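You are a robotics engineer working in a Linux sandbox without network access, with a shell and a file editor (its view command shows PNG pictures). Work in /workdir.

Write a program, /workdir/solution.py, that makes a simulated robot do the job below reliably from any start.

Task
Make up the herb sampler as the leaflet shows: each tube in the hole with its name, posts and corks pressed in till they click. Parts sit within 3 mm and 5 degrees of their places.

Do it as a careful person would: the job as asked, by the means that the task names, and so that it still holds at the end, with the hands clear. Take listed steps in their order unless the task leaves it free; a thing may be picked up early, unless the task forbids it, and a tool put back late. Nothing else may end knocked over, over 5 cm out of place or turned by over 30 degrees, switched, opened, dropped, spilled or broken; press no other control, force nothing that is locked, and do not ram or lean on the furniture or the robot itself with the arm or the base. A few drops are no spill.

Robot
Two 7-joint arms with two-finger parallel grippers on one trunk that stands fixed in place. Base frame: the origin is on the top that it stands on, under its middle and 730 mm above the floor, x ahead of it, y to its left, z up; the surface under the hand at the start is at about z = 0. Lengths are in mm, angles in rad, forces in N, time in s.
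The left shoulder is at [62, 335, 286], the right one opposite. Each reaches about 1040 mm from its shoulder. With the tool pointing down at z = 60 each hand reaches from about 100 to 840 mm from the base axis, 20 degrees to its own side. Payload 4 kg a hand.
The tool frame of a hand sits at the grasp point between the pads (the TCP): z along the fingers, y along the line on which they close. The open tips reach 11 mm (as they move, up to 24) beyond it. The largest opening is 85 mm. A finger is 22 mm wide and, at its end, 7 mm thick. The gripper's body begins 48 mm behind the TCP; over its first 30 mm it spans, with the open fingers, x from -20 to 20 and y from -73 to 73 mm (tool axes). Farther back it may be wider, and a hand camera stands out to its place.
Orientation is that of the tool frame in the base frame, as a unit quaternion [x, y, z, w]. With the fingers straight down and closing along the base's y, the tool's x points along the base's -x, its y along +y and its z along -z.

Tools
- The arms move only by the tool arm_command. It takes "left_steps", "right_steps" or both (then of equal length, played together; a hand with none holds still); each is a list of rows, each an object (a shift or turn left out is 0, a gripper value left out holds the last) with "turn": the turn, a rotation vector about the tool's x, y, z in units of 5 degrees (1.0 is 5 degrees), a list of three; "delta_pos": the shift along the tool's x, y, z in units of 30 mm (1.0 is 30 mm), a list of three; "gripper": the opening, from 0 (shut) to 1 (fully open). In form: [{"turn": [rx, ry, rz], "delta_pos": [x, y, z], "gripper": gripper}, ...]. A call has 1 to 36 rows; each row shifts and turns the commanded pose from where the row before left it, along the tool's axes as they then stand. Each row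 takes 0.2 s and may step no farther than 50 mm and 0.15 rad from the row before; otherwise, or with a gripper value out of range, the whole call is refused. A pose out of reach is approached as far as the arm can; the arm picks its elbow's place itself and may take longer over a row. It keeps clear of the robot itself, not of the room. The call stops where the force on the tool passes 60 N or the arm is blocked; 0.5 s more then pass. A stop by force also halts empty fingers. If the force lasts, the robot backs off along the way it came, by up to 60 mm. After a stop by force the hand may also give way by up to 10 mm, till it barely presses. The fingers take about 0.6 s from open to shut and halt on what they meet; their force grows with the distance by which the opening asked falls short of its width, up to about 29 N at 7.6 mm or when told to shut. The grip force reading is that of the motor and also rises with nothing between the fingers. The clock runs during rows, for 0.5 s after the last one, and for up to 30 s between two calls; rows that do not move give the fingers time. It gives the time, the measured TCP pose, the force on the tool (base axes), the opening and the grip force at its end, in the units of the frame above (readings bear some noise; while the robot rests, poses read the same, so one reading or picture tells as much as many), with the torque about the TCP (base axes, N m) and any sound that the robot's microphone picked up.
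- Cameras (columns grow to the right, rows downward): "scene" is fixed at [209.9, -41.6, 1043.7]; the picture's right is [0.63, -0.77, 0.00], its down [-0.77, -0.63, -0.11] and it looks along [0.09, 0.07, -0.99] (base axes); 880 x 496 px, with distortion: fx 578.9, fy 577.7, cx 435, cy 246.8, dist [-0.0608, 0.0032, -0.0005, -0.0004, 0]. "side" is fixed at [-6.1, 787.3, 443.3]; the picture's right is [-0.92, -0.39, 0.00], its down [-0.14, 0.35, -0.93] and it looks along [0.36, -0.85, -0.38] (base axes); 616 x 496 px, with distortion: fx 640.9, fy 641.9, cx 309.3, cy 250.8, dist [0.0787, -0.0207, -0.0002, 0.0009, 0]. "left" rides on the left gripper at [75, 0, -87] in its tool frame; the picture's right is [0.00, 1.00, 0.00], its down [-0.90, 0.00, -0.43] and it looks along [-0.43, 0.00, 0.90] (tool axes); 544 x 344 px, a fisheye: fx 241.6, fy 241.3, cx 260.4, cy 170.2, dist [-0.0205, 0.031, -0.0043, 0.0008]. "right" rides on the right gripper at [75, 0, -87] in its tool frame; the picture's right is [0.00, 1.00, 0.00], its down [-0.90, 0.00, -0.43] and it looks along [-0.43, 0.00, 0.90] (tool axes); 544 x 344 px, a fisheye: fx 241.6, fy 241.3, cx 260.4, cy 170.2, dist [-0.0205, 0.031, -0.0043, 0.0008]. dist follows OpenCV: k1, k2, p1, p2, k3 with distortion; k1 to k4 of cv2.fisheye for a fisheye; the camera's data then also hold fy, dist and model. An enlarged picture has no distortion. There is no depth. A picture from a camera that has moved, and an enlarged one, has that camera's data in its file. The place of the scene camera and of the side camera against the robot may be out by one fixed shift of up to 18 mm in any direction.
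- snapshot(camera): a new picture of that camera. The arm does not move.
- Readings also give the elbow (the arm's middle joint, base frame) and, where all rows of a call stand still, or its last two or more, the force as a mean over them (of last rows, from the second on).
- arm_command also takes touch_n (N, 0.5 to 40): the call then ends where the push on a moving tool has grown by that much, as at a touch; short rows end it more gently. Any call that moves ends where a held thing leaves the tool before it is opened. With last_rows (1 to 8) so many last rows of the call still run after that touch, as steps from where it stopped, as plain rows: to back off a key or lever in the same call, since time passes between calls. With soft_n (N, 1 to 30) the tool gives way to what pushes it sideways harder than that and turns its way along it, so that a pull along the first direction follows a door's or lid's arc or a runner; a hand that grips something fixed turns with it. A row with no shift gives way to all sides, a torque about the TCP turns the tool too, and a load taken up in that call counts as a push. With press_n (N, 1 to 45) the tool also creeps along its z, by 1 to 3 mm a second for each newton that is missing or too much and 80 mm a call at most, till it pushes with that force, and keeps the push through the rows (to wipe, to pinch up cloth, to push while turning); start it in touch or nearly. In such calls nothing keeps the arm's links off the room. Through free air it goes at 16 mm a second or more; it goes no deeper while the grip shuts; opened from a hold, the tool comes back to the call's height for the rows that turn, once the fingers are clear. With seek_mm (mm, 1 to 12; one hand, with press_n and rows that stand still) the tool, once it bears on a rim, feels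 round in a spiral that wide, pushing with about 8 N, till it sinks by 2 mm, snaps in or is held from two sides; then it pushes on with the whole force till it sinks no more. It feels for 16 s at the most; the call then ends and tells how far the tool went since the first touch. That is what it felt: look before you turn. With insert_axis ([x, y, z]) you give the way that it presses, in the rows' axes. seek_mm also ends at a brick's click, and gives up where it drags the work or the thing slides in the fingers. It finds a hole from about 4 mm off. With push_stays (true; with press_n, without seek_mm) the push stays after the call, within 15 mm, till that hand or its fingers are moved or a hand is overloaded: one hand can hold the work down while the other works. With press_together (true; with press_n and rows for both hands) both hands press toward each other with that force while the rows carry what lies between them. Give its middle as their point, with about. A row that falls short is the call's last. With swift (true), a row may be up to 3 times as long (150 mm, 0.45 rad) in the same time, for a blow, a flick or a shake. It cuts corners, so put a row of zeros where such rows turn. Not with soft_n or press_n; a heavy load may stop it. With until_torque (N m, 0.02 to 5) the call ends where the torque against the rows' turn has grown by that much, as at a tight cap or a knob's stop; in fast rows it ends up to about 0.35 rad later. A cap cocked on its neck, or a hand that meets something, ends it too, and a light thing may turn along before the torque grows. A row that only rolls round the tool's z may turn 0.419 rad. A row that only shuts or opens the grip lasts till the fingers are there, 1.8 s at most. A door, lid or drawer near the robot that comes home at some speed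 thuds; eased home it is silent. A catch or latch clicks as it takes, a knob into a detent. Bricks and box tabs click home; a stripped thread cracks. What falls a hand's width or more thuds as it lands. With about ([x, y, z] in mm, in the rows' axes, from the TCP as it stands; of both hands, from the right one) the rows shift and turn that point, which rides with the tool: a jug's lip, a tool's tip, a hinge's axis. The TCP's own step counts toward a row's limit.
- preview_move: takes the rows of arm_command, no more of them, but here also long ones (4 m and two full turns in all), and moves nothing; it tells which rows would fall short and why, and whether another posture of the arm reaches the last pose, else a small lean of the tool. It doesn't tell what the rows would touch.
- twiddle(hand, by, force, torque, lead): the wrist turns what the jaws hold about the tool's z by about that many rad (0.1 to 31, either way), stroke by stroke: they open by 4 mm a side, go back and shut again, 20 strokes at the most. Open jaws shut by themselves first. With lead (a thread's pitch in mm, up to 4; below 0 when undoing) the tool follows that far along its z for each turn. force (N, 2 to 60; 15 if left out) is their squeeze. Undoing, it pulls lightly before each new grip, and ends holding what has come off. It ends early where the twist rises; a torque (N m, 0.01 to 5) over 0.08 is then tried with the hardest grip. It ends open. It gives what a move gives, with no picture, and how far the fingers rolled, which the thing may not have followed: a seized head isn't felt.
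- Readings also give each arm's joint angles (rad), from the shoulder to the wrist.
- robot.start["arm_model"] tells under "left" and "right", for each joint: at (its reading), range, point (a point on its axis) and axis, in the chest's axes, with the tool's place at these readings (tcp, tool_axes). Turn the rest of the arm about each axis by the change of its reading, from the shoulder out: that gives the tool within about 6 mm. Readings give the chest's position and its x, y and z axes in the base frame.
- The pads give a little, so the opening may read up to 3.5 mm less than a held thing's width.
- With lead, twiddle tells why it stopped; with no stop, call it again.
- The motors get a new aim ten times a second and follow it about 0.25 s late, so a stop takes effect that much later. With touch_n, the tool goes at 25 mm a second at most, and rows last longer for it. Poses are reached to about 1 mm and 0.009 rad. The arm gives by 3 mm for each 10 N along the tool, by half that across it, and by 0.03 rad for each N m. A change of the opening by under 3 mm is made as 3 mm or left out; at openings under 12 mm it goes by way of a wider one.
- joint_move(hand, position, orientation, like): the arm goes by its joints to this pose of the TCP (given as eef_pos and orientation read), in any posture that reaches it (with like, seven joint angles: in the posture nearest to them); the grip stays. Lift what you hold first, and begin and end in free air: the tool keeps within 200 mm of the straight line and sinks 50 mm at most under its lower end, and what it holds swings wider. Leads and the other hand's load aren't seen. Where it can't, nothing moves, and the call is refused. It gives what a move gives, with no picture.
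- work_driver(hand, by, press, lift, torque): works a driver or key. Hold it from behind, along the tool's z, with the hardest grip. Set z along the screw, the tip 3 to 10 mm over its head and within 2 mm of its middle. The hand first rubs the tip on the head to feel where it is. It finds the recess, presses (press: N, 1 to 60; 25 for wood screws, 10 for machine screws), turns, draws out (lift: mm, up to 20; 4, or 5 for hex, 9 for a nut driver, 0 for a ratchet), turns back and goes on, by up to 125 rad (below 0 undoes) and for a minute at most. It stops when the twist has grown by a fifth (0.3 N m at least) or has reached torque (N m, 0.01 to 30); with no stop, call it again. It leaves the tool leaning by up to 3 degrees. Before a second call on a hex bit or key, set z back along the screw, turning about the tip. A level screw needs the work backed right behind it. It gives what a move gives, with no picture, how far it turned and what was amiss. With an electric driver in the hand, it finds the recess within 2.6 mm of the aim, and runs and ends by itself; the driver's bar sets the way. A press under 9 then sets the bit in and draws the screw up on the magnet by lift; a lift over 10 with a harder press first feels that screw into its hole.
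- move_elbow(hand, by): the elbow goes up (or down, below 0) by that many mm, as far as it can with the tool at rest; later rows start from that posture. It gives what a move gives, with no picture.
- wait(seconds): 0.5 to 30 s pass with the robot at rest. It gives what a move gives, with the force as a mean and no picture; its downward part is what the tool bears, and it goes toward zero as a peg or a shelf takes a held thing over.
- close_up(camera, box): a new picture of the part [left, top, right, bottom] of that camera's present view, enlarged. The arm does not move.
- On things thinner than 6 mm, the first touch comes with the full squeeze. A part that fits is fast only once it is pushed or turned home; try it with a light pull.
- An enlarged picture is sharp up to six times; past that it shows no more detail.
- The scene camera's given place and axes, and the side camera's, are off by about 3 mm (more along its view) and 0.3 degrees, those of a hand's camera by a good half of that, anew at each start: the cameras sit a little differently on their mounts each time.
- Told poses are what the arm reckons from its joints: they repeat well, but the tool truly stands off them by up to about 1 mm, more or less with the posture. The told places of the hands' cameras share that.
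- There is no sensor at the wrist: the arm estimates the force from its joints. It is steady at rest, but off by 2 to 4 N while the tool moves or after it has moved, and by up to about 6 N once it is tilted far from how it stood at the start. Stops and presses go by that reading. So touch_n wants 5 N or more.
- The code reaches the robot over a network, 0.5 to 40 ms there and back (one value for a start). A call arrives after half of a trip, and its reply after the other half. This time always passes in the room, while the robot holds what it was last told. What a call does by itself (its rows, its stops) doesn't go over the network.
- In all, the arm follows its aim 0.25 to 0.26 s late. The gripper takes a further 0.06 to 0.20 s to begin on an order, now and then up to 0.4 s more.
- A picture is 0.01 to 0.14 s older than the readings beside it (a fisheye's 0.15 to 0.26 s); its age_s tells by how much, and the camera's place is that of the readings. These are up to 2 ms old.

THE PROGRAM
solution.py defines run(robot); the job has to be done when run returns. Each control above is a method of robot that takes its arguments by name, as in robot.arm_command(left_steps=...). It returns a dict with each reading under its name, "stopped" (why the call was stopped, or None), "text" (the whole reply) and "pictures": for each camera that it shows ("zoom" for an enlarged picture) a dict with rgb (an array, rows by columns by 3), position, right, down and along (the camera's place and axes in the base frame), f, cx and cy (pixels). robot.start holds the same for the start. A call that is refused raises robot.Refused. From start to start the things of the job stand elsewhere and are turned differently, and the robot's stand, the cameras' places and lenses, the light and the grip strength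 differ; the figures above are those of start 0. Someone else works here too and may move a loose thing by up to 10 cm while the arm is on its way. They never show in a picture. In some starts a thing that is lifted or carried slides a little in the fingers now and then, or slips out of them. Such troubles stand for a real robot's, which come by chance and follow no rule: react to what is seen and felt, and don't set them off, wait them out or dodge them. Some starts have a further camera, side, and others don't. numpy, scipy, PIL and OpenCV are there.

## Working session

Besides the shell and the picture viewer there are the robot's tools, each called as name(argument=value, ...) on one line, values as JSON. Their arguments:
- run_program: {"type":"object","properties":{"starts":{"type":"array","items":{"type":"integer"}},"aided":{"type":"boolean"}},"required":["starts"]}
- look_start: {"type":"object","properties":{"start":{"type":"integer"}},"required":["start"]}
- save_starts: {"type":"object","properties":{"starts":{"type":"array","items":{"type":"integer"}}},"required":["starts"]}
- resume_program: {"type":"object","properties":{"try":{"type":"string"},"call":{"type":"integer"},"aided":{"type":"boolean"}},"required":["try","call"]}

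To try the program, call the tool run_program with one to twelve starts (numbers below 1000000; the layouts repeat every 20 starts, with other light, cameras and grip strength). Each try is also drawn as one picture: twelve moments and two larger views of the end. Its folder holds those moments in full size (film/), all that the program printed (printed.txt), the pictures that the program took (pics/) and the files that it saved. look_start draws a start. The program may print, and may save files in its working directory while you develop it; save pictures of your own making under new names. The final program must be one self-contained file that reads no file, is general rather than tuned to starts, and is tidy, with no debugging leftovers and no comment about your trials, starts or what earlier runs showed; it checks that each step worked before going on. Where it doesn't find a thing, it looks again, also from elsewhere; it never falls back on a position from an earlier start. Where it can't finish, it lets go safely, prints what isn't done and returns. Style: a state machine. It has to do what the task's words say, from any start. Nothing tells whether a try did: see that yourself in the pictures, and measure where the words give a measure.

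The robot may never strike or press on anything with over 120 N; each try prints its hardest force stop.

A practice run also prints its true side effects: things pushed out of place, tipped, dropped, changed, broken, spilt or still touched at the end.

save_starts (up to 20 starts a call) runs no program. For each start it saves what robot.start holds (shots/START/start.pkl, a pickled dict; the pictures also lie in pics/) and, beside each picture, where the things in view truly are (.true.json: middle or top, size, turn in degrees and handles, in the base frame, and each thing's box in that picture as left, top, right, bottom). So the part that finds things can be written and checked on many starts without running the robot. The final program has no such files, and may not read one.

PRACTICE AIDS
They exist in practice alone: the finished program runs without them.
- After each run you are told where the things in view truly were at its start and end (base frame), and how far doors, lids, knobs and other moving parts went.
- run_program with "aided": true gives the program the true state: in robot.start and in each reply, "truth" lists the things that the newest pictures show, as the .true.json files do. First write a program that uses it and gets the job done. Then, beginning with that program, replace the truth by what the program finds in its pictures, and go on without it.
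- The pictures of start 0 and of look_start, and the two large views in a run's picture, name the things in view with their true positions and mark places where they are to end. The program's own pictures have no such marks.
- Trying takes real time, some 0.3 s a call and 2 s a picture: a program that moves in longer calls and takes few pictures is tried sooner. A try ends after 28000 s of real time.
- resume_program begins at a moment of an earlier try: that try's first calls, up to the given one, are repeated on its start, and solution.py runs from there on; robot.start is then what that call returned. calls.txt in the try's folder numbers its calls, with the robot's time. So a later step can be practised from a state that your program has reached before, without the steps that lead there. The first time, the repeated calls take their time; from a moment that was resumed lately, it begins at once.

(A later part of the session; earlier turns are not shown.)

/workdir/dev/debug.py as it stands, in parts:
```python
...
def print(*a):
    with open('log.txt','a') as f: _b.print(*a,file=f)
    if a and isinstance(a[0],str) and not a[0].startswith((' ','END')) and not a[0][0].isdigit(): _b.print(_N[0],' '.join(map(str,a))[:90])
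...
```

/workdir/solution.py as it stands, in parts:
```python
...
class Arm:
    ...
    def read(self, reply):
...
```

View /workdir/pics/a.png

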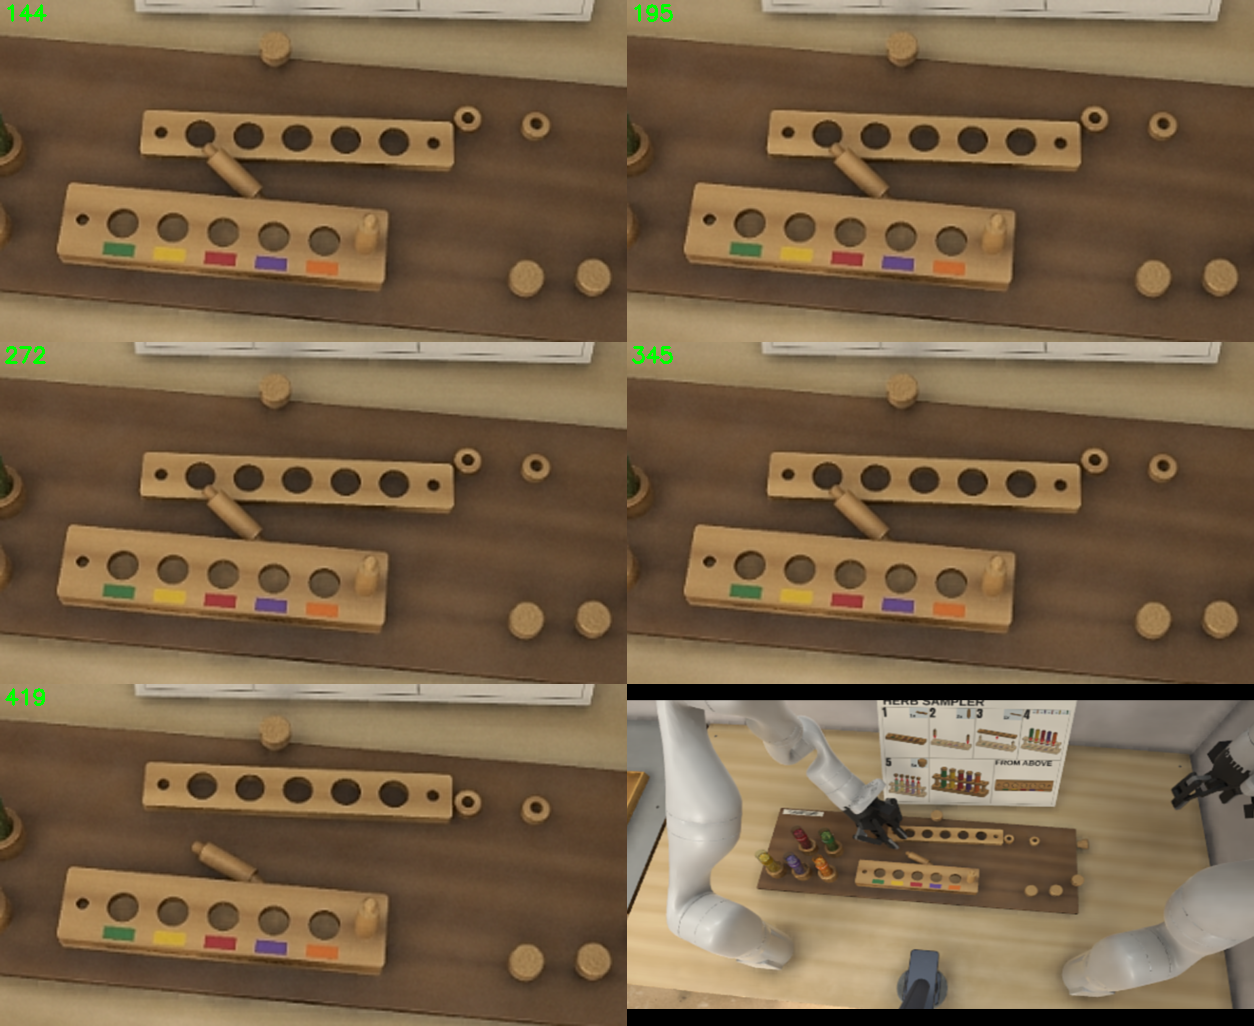

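run_program(starts=[1210,1211,1212,1213,1214,1215,1216,1217,1218,1219])

```text
start 1210: the program ran to its end; ended at 602 s after 550 calls; force stops 0; side effects: none; picture: runs/071_start1210/film.png
truly, at the start (base frame, mm): rack rail middle [390.0, 40.0, 16.0], turned -90.0 degrees; mint tube middle [330.0, 240.0, 68.0], turned -120.0 degrees; camomile tube middle [260.0, 360.0, 68.0], turned -105.0 degrees; hibiscus tube middle [330.0, 300.0, 68.0], turned -90.0 degrees; lavender tube middle [260.0, 300.0, 68.0], turned -75.0 degrees; marigold tube middle [260.0, 240.0, 68.0], turned -60.0 degrees; rack post middle [339.0, 33.0, 19.0], turned -142.0 degrees; rack post middle [310.0, -237.0, 19.0], turned 131.0 degrees; cork stopper middle [310.0, -309.0, 23.0], turned -130.0 degrees; cork stopper middle [265.0, -149.0, 23.0], turned 118.0 degrees; cork stopper middle [255.0, -280.0, 23.0], turned -90.0 degrees; cork stopper middle [335.0, -157.0, 23.0], turned 38.0 degrees; cork stopper middle [402.0, -334.0, 13.0], turned -176.0 degrees; herb sampler leaflet middle [602.0, -8.0, 133.0], turned -89.0 degrees; sampler board middle [330.0, 40.0, 19.0], turned -90.0 degrees; rack base middle [270.0, 40.0, 21.0], turned -90.0 degrees
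truly, at the end (base frame, mm): rack rail middle [271.0, 40.0, 86.0], turned -90.0 degrees; mint tube middle [270.0, 125.0, 78.0], turned -152.0 degrees; camomile tube middle [271.0, 83.0, 78.0], turned 150.0 degrees; hibiscus tube middle [270.0, 40.0, 78.0], turned -120.0 degrees; lavender tube middle [271.0, -2.0, 78.0], turned -150.0 degrees; marigold tube middle [271.0, -44.0, 78.0], turned 15.0 degrees; rack post middle [271.0, -78.0, 56.0], turned -31.0 degrees; rack post middle [270.0, 158.0, 56.0], turned -71.0 degrees; cork stopper middle [270.0, 40.0, 136.0], turned 171.0 degrees; cork stopper middle [271.0, -2.0, 136.0], turned 134.0 degrees; cork stopper middle [271.0, 83.0, 136.0], turned -179.0 degrees; cork stopper middle [271.0, -44.0, 136.0], turned 69.0 degrees; cork stopper middle [270.0, 125.0, 136.0], turned -40.0 degrees

start 1211: the program ran to its end; ended at 814 s after 684 calls; force stops 0; side effects: none; picture: runs/071_start1211/film.png
truly, at the start (base frame, mm): rack rail middle [416.0, 19.0, 16.0], turned 99.0 degrees; mint tube middle [330.0, 140.0, 68.0], turned -120.0 degrees; camomile tube middle [260.0, 260.0, 68.0], turned -105.0 degrees; hibiscus tube middle [330.0, 200.0, 68.0], turned -90.0 degrees; lavender tube middle [260.0, 200.0, 68.0], turned -75.0 degrees; marigold tube middle [260.0, 140.0, 68.0], turned -60.0 degrees; rack post middle [472.0, -268.0, 9.0], turned -20.0 degrees; rack post middle [285.0, -340.0, 19.0], turned 156.0 degrees; cork stopper middle [267.0, -253.0, 23.0], turned 158.0 degrees; cork stopper middle [378.0, -390.0, 23.0], turned 125.0 degrees; cork stopper middle [378.0, -318.0, 23.0], turned -59.0 degrees; cork stopper middle [466.0, -171.0, 13.0], turned -107.0 degrees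; cork stopper middle [318.0, -394.0, 23.0], turned 147.0 degrees; herb sampler leaflet middle [585.0, -60.0, 133.0], turned -90.0 degrees; sampler board middle [330.0, -60.0, 19.0], turned -90.0 degrees; rack base middle [270.0, -60.0, 21.0], turned -90.0 degrees
truly, at the end (base frame, mm): rack rail middle [270.0, -58.0, 86.0], turned 90.0 degrees; mint tube middle [271.0, 25.0, 78.0], turned -120.0 degrees; camomile tube middle [271.0, -16.0, 78.0], turned -15.0 degrees; hibiscus tube middle [269.0, -58.0, 78.0], turned 15.0 degrees; lavender tube middle [270.0, -101.0, 78.0], turned 30.0 degrees; marigold tube middle [270.0, -143.0, 78.0], turned 60.0 degrees; rack post middle [270.0, -177.0, 56.0], turned -128.0 degrees; rack post middle [270.0, 59.0, 56.0], turned 6.0 degrees; cork stopper middle [271.0, 25.0, 136.0], turned 129.0 degrees; cork stopper middle [270.0, -143.0, 136.0], turned -145.0 degrees; cork stopper middle [270.0, -101.0, 136.0], turned 1.0 degrees; cork stopper middle [271.0, -16.0, 136.0], turned 76.0 degrees; cork stopper middle [269.0, -58.0, 136.0], turned -138.0 degrees

start 1212: the program ran to its end; ended at 814 s after 695 calls; force stops 0; side effects: none; picture: runs/071_start1212/film.png
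truly, at the start (base frame, mm): rack rail middle [390.0, -60.0, 16.0], turned -90.0 degrees; mint tube middle [330.0, 140.0, 68.0], turned -120.0 degrees; camomile tube middle [260.0, 260.0, 68.0], turned -105.0 degrees; hibiscus tube middle [330.0, 200.0, 68.0], turned -90.0 degrees; lavender tube middle [260.0, 200.0, 68.0], turned -75.0 degrees; marigold tube middle [260.0, 140.0, 68.0], turned -60.0 degrees; rack post middle [372.0, -224.0, 19.0], turned -171.0 degrees; rack post middle [250.0, -350.0, 19.0], turned 159.0 degrees; cork stopper middle [500.0, -396.0, 13.0], turned -89.0 degrees; cork stopper middle [277.0, -225.0, 23.0], turned -166.0 degrees; cork stopper middle [392.0, -415.0, 23.0], turned 10.0 degrees; cork stopper middle [320.0, -260.0, 23.0], turned -90.0 degrees; cork stopper middle [335.0, -347.0, 23.0], turned 93.0 degrees; herb sampler leaflet middle [602.0, -119.0, 133.0], turned -93.0 degrees; sampler board middle [330.0, -60.0, 19.0], turned -90.0 degrees; rack base middle [270.0, -60.0, 21.0], turned -90.0 degrees
truly, at the end (base frame, mm): rack rail middle [270.0, -60.0, 86.0], turned -90.0 degrees; mint tube middle [270.0, 23.0, 78.0], turned -131.0 degrees; camomile tube middle [270.0, -18.0, 78.0], turned -30.0 degrees; hibiscus tube middle [270.0, -60.0, 78.0], turned 0.0 degrees; lavender tube middle [270.0, -103.0, 78.0], turned 43.0 degrees; marigold tube middle [270.0, -145.0, 78.0], turned 42.0 degrees; rack post middle [270.0, -178.0, 56.0], turned -44.0 degrees; rack post middle [270.0, 58.0, 56.0], turned -25.0 degrees; cork stopper middle [270.0, -18.0, 136.0], turned -160.0 degrees; cork stopper middle [270.0, 23.0, 136.0], turned 179.0 degrees; cork stopper middle [270.0, -144.0, 136.0], turned 85.0 degrees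; cork stopper middle [270.0, -60.0, 136.0], turned -44.0 degrees; cork stopper middle [270.0, -103.0, 136.0], turned 154.0 degrees

start 1213: the program ran to its end; ended at 877 s after 764 calls; force stops 0; side effects: none; picture: runs/071_start1213/film.png
truly, at the start (base frame, mm): rack rail middle [407.0, 188.0, 16.0], turned -98.0 degrees; mint tube middle [330.0, 290.0, 68.0], turned -120.0 degrees; camomile tube middle [260.0, 410.0, 68.0], turned -105.0 degrees; hibiscus tube middle [330.0, 350.0, 68.0], turned -90.0 degrees; lavender tube middle [260.0, 350.0, 68.0], turned -75.0 degrees; marigold tube middle [260.0, 290.0, 68.0], turned -60.0 degrees; rack post middle [386.0, -132.0, 19.0], turned -136.0 degrees; rack post middle [266.0, -323.0, 9.0], turned 89.0 degrees; cork stopper middle [325.0, -164.0, 23.0], turned 95.0 degrees; cork stopper middle [446.0, -221.0, 23.0], turned -40.0 degrees; cork stopper middle [336.0, -288.0, 14.0], turned 180.0 degrees; cork stopper middle [335.0, -50.0, 23.0], turned 2.0 degrees; cork stopper middle [302.0, -116.0, 23.0], turned 168.0 degrees; herb sampler leaflet middle [576.0, 35.0, 133.0], turned -94.0 degrees; sampler board middle [330.0, 90.0, 19.0], turned -90.0 degrees; rack base middle [270.0, 90.0, 21.0], turned -90.0 degrees
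truly, at the end (base frame, mm): rack rail middle [270.0, 90.0, 86.0], turned -90.0 degrees; mint tube middle [270.0, 174.0, 78.0], turned -150.0 degrees; camomile tube middle [270.0, 133.0, 78.0], turned 150.0 degrees; hibiscus tube middle [270.0, 91.0, 78.0], turned -134.0 degrees; lavender tube middle [270.0, 49.0, 78.0], turned -165.0 degrees; marigold tube middle [271.0, 7.0, 78.0], turned -60.0 degrees; rack post middle [270.0, 209.0, 56.0], turned 49.0 degrees; rack post middle [270.0, -27.0, 56.0], turned 8.0 degrees; cork stopper middle [270.0, 133.0, 136.0], turned 21.0 degrees; cork stopper middle [270.0, 49.0, 136.0], turned -101.0 degrees; cork stopper middle [270.0, 174.0, 136.0], turned -11.0 degrees; cork stopper middle [271.0, 7.0, 136.0], turned 47.0 degrees; cork stopper middle [270.0, 91.0, 136.0], turned 109.0 degrees
choose: there is no way to grasp a cork

start 1214: the program ran to its end; ended at 687 s after 620 calls; force stops 0; side effects: none; picture: runs/071_start1214/film.png
truly, at the start (base frame, mm): rack rail middle [390.0, 40.0, 16.0], turned -90.0 degrees; mint tube middle [330.0, 240.0, 68.0], turned -120.0 degrees; camomile tube middle [260.0, 360.0, 68.0], turned -105.0 degrees; hibiscus tube middle [330.0, 300.0, 68.0], turned -90.0 degrees; lavender tube middle [260.0, 300.0, 68.0], turned -75.0 degrees; marigold tube middle [260.0, 240.0, 68.0], turned -60.0 degrees; rack post middle [341.0, -59.0, 19.0], turned 153.0 degrees; rack post middle [363.0, -200.0, 19.0], turned 157.0 degrees; cork stopper middle [409.0, -293.0, 23.0], turned 25.0 degrees; cork stopper middle [338.0, -300.0, 23.0], turned -108.0 degrees; cork stopper middle [273.0, -237.0, 23.0], turned -75.0 degrees; cork stopper middle [448.0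, -1.0, 23.0], turned -65.0 degrees; cork stopper middle [286.0, -160.0, 23.0], turned -166.0 degrees; herb sampler leaflet middle [606.0, -15.0, 133.0], turned -94.0 degrees; sampler board middle [330.0, 40.0, 19.0], turned -90.0 degrees; rack base middle [270.0, 40.0, 21.0], turned -90.0 degrees
truly, at the end (base frame, mm): rack rail middle [270.0, 40.0, 86.0], turned -90.0 degrees; mint tube middle [269.0, 124.0, 78.0], turned -135.0 degrees; camomile tube middle [270.0, 82.0, 78.0], turned 150.0 degrees; hibiscus tube middle [271.0, 41.0, 78.0], turned -120.0 degrees; lavender tube middle [270.0, -1.0, 78.0], turned -147.0 degrees; marigold tube middle [271.0, -44.0, 78.0], turned 15.0 degrees; rack post middle [270.0, 158.0, 56.0], turned -65.0 degrees; rack post middle [271.0, -78.0, 56.0], turned -2.0 degrees; cork stopper middle [271.0, -44.0, 136.0], turned 101.0 degrees; cork stopper middle [271.0, 41.0, 136.0], turned 162.0 degrees; cork stopper middle [269.0, 124.0, 136.0], turned -164.0 degrees; cork stopper middle [270.0, -1.0, 136.0], turned -124.0 degrees; cork stopper middle [270.0, 82.0, 136.0], turned 135.0 degrees

start 1215: the program ran to its end; ended at 722 s after 623 calls; force stops 0; side effects: none; picture: runs/071_start1215/film.png
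truly, at the start (base frame, mm): rack rail middle [448.0, 213.0, 16.0], turned 87.0 degrees; mint tube middle [330.0, 290.0, 68.0], turned -120.0 degrees; camomile tube middle [260.0, 410.0, 68.0], turned -105.0 degrees; hibiscus tube middle [330.0, 350.0, 68.0], turned -90.0 degrees; lavender tube middle [260.0, 350.0, 68.0], turned -75.0 degrees; marigold tube middle [260.0, 290.0, 68.0], turned -60.0 degrees; rack post middle [496.0, -87.0, 9.0], turned 162.0 degrees; rack post middle [357.0, -258.0, 19.0], turned 170.0 degrees; cork stopper middle [385.0, -144.0, 23.0], turned -3.0 degrees; cork stopper middle [405.0, -241.0, 23.0], turned -27.0 degrees; cork stopper middle [298.0, -103.0, 23.0], turned -37.0 degrees; cork stopper middle [344.0, -34.0, 23.0], turned 138.0 degrees; cork stopper middle [326.0, -208.0, 23.0], turned 21.0 degrees; herb sampler leaflet middle [615.0, 76.0, 133.0], turned -86.0 degrees; sampler board middle [330.0, 90.0, 19.0], turned -90.0 degrees; rack base middle [270.0, 90.0, 21.0], turned -90.0 degrees
truly, at the end (base frame, mm): rack rail middle [271.0, 92.0, 86.0], turned 90.0 degrees; mint tube middle [271.0, 175.0, 78.0], turned -134.0 degrees; camomile tube middle [271.0, 134.0, 78.0], turned 150.0 degrees; hibiscus tube middle [270.0, 91.0, 78.0], turned -136.0 degrees; lavender tube middle [271.0, 50.0, 78.0], turned -165.0 degrees; marigold tube middle [271.0, 7.0, 78.0], turned -61.0 degrees; rack post middle [270.0, -27.0, 56.0], turned -26.0 degrees; rack post middle [271.0, 209.0, 56.0], turned -86.0 degrees; cork stopper middle [271.0, 175.0, 136.0], turned -169.0 degrees; cork stopper middle [271.0, 50.0, 136.0], turned -132.0 degrees; cork stopper middle [270.0, 91.0, 136.0], turned -96.0 degrees; cork stopper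 middle [271.0, 7.0, 136.0], turned 168.0 degrees; cork stopper middle [271.0, 134.0, 136.0], turned -64.0 degrees
approach: the post is not where it was

start 1216: the program ran to its end; ended at 1047 s after 915 calls; force stops 0; side effects: none; picture: runs/071_start1216/film.png
truly, at the start (base frame, mm): rack rail middle [340.0, 40.0, 16.0], turned -90.0 degrees; mint tube middle [280.0, 240.0, 68.0], turned -120.0 degrees; camomile tube middle [210.0, 360.0, 68.0], turned -105.0 degrees; hibiscus tube middle [280.0, 300.0, 68.0], turned -90.0 degrees; lavender tube middle [210.0, 300.0, 68.0], turned -75.0 degrees; marigold tube middle [210.0, 240.0, 68.0], turned -60.0 degrees; rack post middle [333.0, -119.0, 19.0], turned 123.0 degrees; rack post middle [287.0, -258.0, 19.0], turned -105.0 degrees; cork stopper middle [370.0, -206.0, 23.0], turned -106.0 degrees; cork stopper middle [415.0, -258.0, 13.0], turned 78.0 degrees; cork stopper middle [218.0, -282.0, 23.0], turned -90.0 degrees; cork stopper middle [414.0, -131.0, 13.0], turned -100.0 degrees; cork stopper middle [339.0, -315.0, 23.0], turned 3.0 degrees; herb sampler leaflet middle [571.0, 8.0, 133.0], turned -89.0 degrees; sampler board middle [280.0, 40.0, 19.0], turned -90.0 degrees; rack base middle [220.0, 40.0, 21.0], turned -90.0 degrees
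truly, at the end (base frame, mm): rack rail middle [220.0, 41.0, 86.0], turned -90.0 degrees; mint tube middle [220.0, 125.0, 78.0], turned -151.0 degrees; camomile tube middle [219.0, 82.0, 78.0], turned 165.0 degrees; hibiscus tube middle [220.0, 41.0, 78.0], turned -120.0 degrees; lavender tube middle [220.0, -2.0, 78.0], turned -136.0 degrees; marigold tube middle [219.0, -43.0, 78.0], turned 15.0 degrees; rack post middle [219.0, -77.0, 56.0], turned 66.0 degrees; rack post middle [220.0, 159.0, 56.0], turned 19.0 degrees; cork stopper middle [219.0, -43.0, 136.0], turned -77.0 degrees; cork stopper middle [219.0, 83.0, 136.0], turned 77.0 degrees; cork stopper middle [220.0, 125.0, 136.0], turned 119.0 degrees; cork stopper middle [220.0, -2.0, 136.0], turned 54.0 degrees; cork stopper middle [220.0, 41.0, 136.0], turned -47.0 degrees
grasp: the fingers did not get hold of the post

start 1217: the program ran to its end; ended at 835 s after 735 calls; force stops 0; side effects: none; picture: runs/071_start1217/film.png
truly, at the start (base frame, mm): rack rail middle [307.0, 74.0, 16.0], turned -90.0 degrees; mint tube middle [280.0, 240.0, 68.0], turned -120.0 degrees; camomile tube middle [210.0, 360.0, 68.0], turned -105.0 degrees; hibiscus tube middle [280.0, 300.0, 68.0], turned -90.0 degrees; lavender tube middle [210.0, 300.0, 68.0], turned -75.0 degrees; marigold tube middle [210.0, 240.0, 68.0], turned -60.0 degrees; rack post middle [323.0, -138.0, 19.0], turned 93.0 degrees; rack post middle [359.0, -267.0, 19.0], turned 129.0 degrees; cork stopper middle [391.0, -208.0, 23.0], turned -17.0 degrees; cork stopper middle [306.0, -285.0, 23.0], turned 151.0 degrees; cork stopper middle [205.0, -280.0, 23.0], turned -90.0 degrees; cork stopper middle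 [410.0, -129.0, 13.0], turned -101.0 degrees; cork stopper middle [241.0, -231.0, 23.0], turned -135.0 degrees; herb sampler leaflet middle [568.0, 35.0, 133.0], turned -90.0 degrees; sampler board middle [280.0, 40.0, 19.0], turned -90.0 degrees; rack base middle [220.0, 40.0, 21.0], turned -90.0 degrees
truly, at the end (base frame, mm): rack rail middle [220.0, 40.0, 86.0], turned -90.0 degrees; mint tube middle [221.0, 124.0, 78.0], turned -150.0 degrees; camomile tube middle [221.0, 82.0, 78.0], turned 165.0 degrees; hibiscus tube middle [220.0, 41.0, 78.0], turned -120.0 degrees; lavender tube middle [220.0, -2.0, 78.0], turned -45.0 degrees; marigold tube middle [220.0, -44.0, 78.0], turned 15.0 degrees; rack post middle [220.0, -78.0, 56.0], turned 40.0 degrees; rack post middle [220.0, 158.0, 56.0], turned 16.0 degrees; cork stopper middle [220.0, -44.0, 136.0], turned 27.0 degrees; cork stopper middle [220.0, -2.0, 136.0], turned -150.0 degrees; cork stopper middle [221.0, 124.0, 136.0], turned 138.0 degrees; cork stopper middle [220.0, 41.0, 136.0], turned 154.0 degrees; cork stopper middle [221.0, 82.0, 136.0], turned 134.0 degrees
approach: the cork is not where it was

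start 1218: the program ran to its end; ended at 761 s after 668 calls; force stops 0; side effects: none; picture: runs/071_start1218/film.png
truly, at the start (base frame, mm): rack rail middle [412.0, 258.0, 16.0], turned 97.0 degrees; mint tube middle [330.0, 290.0, 68.0], turned -120.0 degrees; camomile tube middle [260.0, 410.0, 68.0], turned -105.0 degrees; hibiscus tube middle [330.0, 350.0, 68.0], turned -90.0 degrees; lavender tube middle [260.0, 350.0, 68.0], turned -75.0 degrees; marigold tube middle [260.0, 290.0, 68.0], turned -60.0 degrees; rack post middle [366.0, -2.0, 19.0], turned 133.0 degrees; rack post middle [439.0, -253.0, 19.0], turned -156.0 degrees; cork stopper middle [399.0, -146.0, 23.0], turned -172.0 degrees; cork stopper middle [255.0, -170.0, 23.0], turned -90.0 degrees; cork stopper middle [288.0, -226.0, 23.0], turned 134.0 degrees; cork stopper middle [440.0, -85.0, 23.0], turned 40.0 degrees; cork stopper middle [302.0, -102.0, 23.0], turned -85.0 degrees; rack base middle [270.0, 90.0, 21.0], turned -90.0 degrees; sampler board middle [330.0, 90.0, 19.0], turned -90.0 degrees; herb sampler leaflet middle [629.0, 38.0, 133.0], turned -90.0 degrees
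truly, at the end (base frame, mm): rack rail middle [270.0, 91.0, 86.0], turned 90.0 degrees; mint tube middle [270.0, 175.0, 78.0], turned -150.0 degrees; camomile tube middle [270.0, 134.0, 78.0], turned 149.0 degrees; hibiscus tube middle [270.0, 92.0, 78.0], turned -120.0 degrees; lavender tube middle [270.0, 50.0, 78.0], turned -166.0 degrees; marigold tube middle [269.0, 8.0, 78.0], turned -45.0 degrees; rack post middle [270.0, 209.0, 56.0], turned 16.0 degrees; rack post middle [269.0, -27.0, 56.0], turned 119.0 degrees; cork stopper middle [270.0, 92.0, 136.0], turned 23.0 degrees; cork stopper middle [270.0, 134.0, 136.0], turned 150.0 degrees; cork stopper middle [270.0, 175.0, 136.0], turned 28.0 degrees; cork stopper middle [269.0, 8.0, 136.0], turned 71.0 degrees; cork stopper middle [270.0, 50.0, 136.0], turned 124.0 degrees

start 1219: the program ran to its end; ended at 889 s after 779 calls; force stops 0; side effects: none; picture: runs/071_start1219/film.png
truly, at the start (base frame, mm): rack rail middle [390.0, 40.0, 16.0], turned -90.0 degrees; mint tube middle [330.0, 240.0, 68.0], turned -120.0 degrees; camomile tube middle [260.0, 360.0, 68.0], turned -105.0 degrees; hibiscus tube middle [330.0, 300.0, 68.0], turned -90.0 degrees; lavender tube middle [260.0, 300.0, 68.0], turned -75.0 degrees; marigold tube middle [260.0, 240.0, 68.0], turned -60.0 degrees; rack post middle [312.0, -129.0, 19.0], turned 143.0 degrees; rack post middle [428.0, -313.0, 19.0], turned 164.0 degrees; cork stopper middle [356.0, -293.0, 23.0], turned -72.0 degrees; cork stopper middle [425.0, -259.0, 23.0], turned 180.0 degrees; cork stopper middle [271.0, -316.0, 23.0], turned -115.0 degrees; cork stopper middle [471.0, -80.0, 13.0], turned 94.0 degrees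; cork stopper middle [332.0, -184.0, 23.0], turned -131.0 degrees; herb sampler leaflet middle [593.0, 93.0, 133.0], turned -91.0 degrees; sampler board middle [330.0, 40.0, 19.0], turned -90.0 degrees; rack base middle [270.0, 40.0, 21.0], turned -90.0 degrees
truly, at the end (base frame, mm): rack rail middle [270.0, 39.0, 86.0], turned -90.0 degrees; mint tube middle [271.0, 123.0, 78.0], turned -150.0 degrees; camomile tube middle [270.0, 82.0, 78.0], turned 150.0 degrees; hibiscus tube middle [270.0, 39.0, 78.0], turned -121.0 degrees; lavender tube middle [270.0, -3.0, 78.0], turned -150.0 degrees; marigold tube middle [269.0, -45.0, 78.0], turned 15.0 degrees; rack post middle [270.0, 157.0, 56.0], turned -48.0 degrees; rack post middle [269.0, -79.0, 56.0], turned -140.0 degrees; cork stopper middle [270.0, 39.0, 136.0], turned -148.0 degrees; cork stopper middle [269.0, -45.0, 136.0], turned -107.0 degrees; cork stopper middle [270.0, 82.0, 136.0], turned 155.0 degrees; cork stopper middle [271.0, 123.0, 136.0], turned -110.0 degrees; cork stopper middle [270.0, -3.0, 136.0], turned 145.0 degrees
approach: the cork is not where it was
```

```bash
cd /workdir; cmp solution.py runs/071_start1219/solution.py && cmp solution.py runs/070_start1200/solution.py && echo "same file as tried"; grep -n "^import\|^from" solution.py; grep -n -i "open(\|pickle\|truth\|debug\|TODO\|trial\|start [0-9]\|sleep" solution.py; grep -n "print(" solution.py; awk 'length>100' solution.py | wc -l; python3 - <<'EOF'
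import ast,re
src=open('/workdir/solution.py').read(); t=ast.parse(src)
names=[n.name for n in ast.walk(t) if isinstance(n,(ast.FunctionDef,ast.ClassDef))]+[x.id for n in t.body if isinstance(n,ast.Assign) for tg in n.targets for x in ast.walk(tg) if isinstance(x,ast.Name)]
print('unused:',[n for n in set(names) if len(re.findall(r'\b'+n+r'\b',src))<2 and not n.startswith('__')])
EOF
cat runs/07[01]_start12*/printed.txt | sort | uniq -c
```

```text
same file as tried
8:import itertools
9:from dataclasses import dataclass, replace
11:import cv2
12:import numpy as np
13:from scipy.optimize import least_squares, linear_sum_assignment
14:from scipy.spatial.transform import Rotation
1595:                print(f'{state.__name__}: {trouble}')
1603:                print(f'Not done: {left} of {len(seats)} {shape.name}s not in place.')
0
unused: []
      2 approach: the cork is not where it was
      1 approach: the post is not where it was
      1 carry: a post slipped out of the fingers
      1 choose: there is no way to grasp a cork
      3 choose: there is no way to grasp a post
      1 grasp: the fingers did not get hold of the cork
      1 grasp: the fingers did not get hold of the post
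```

View /workdir/runs/071_start1216/film.png

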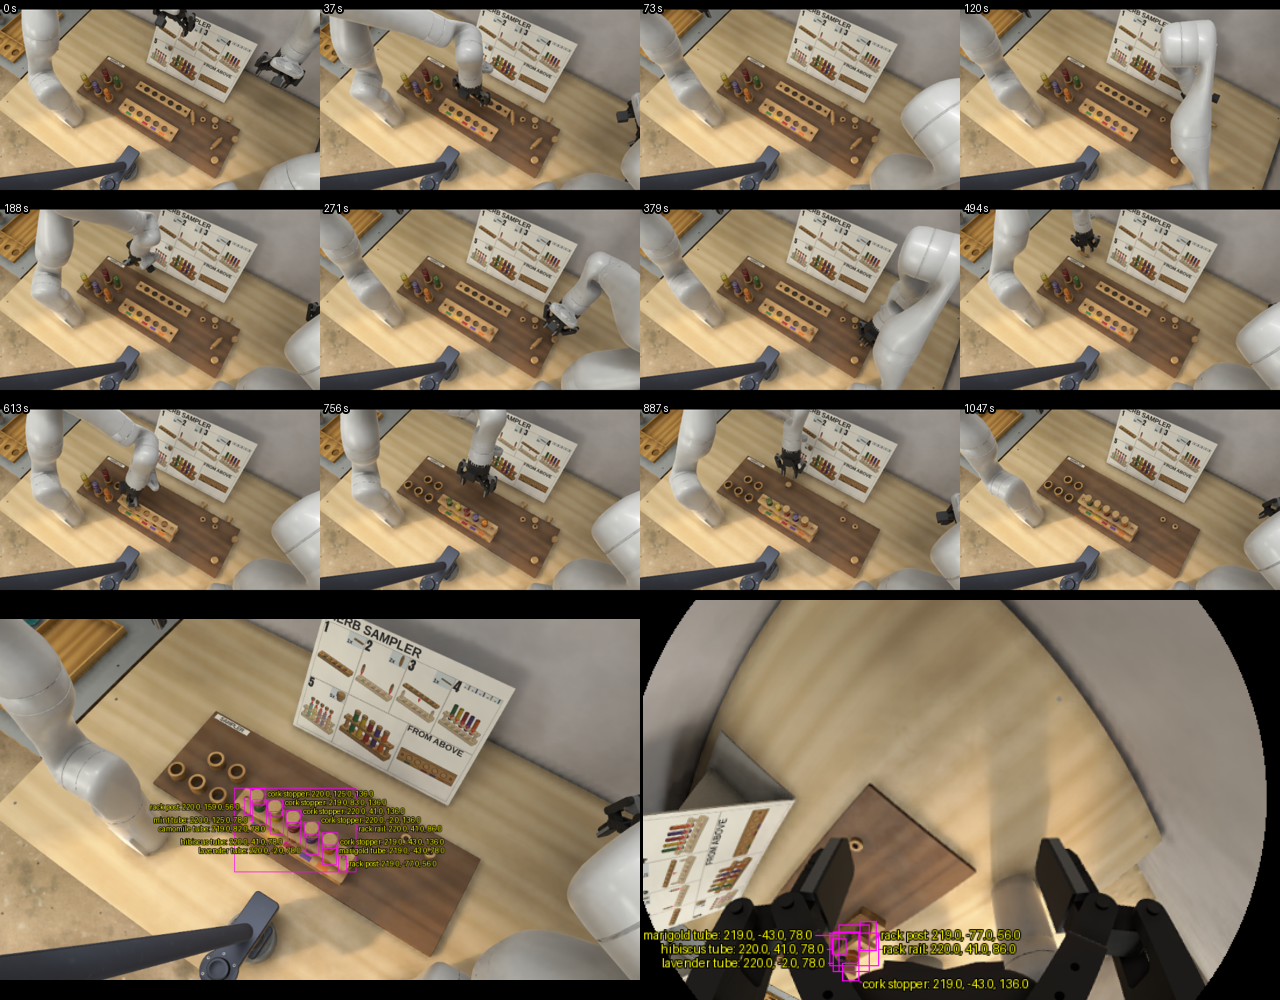

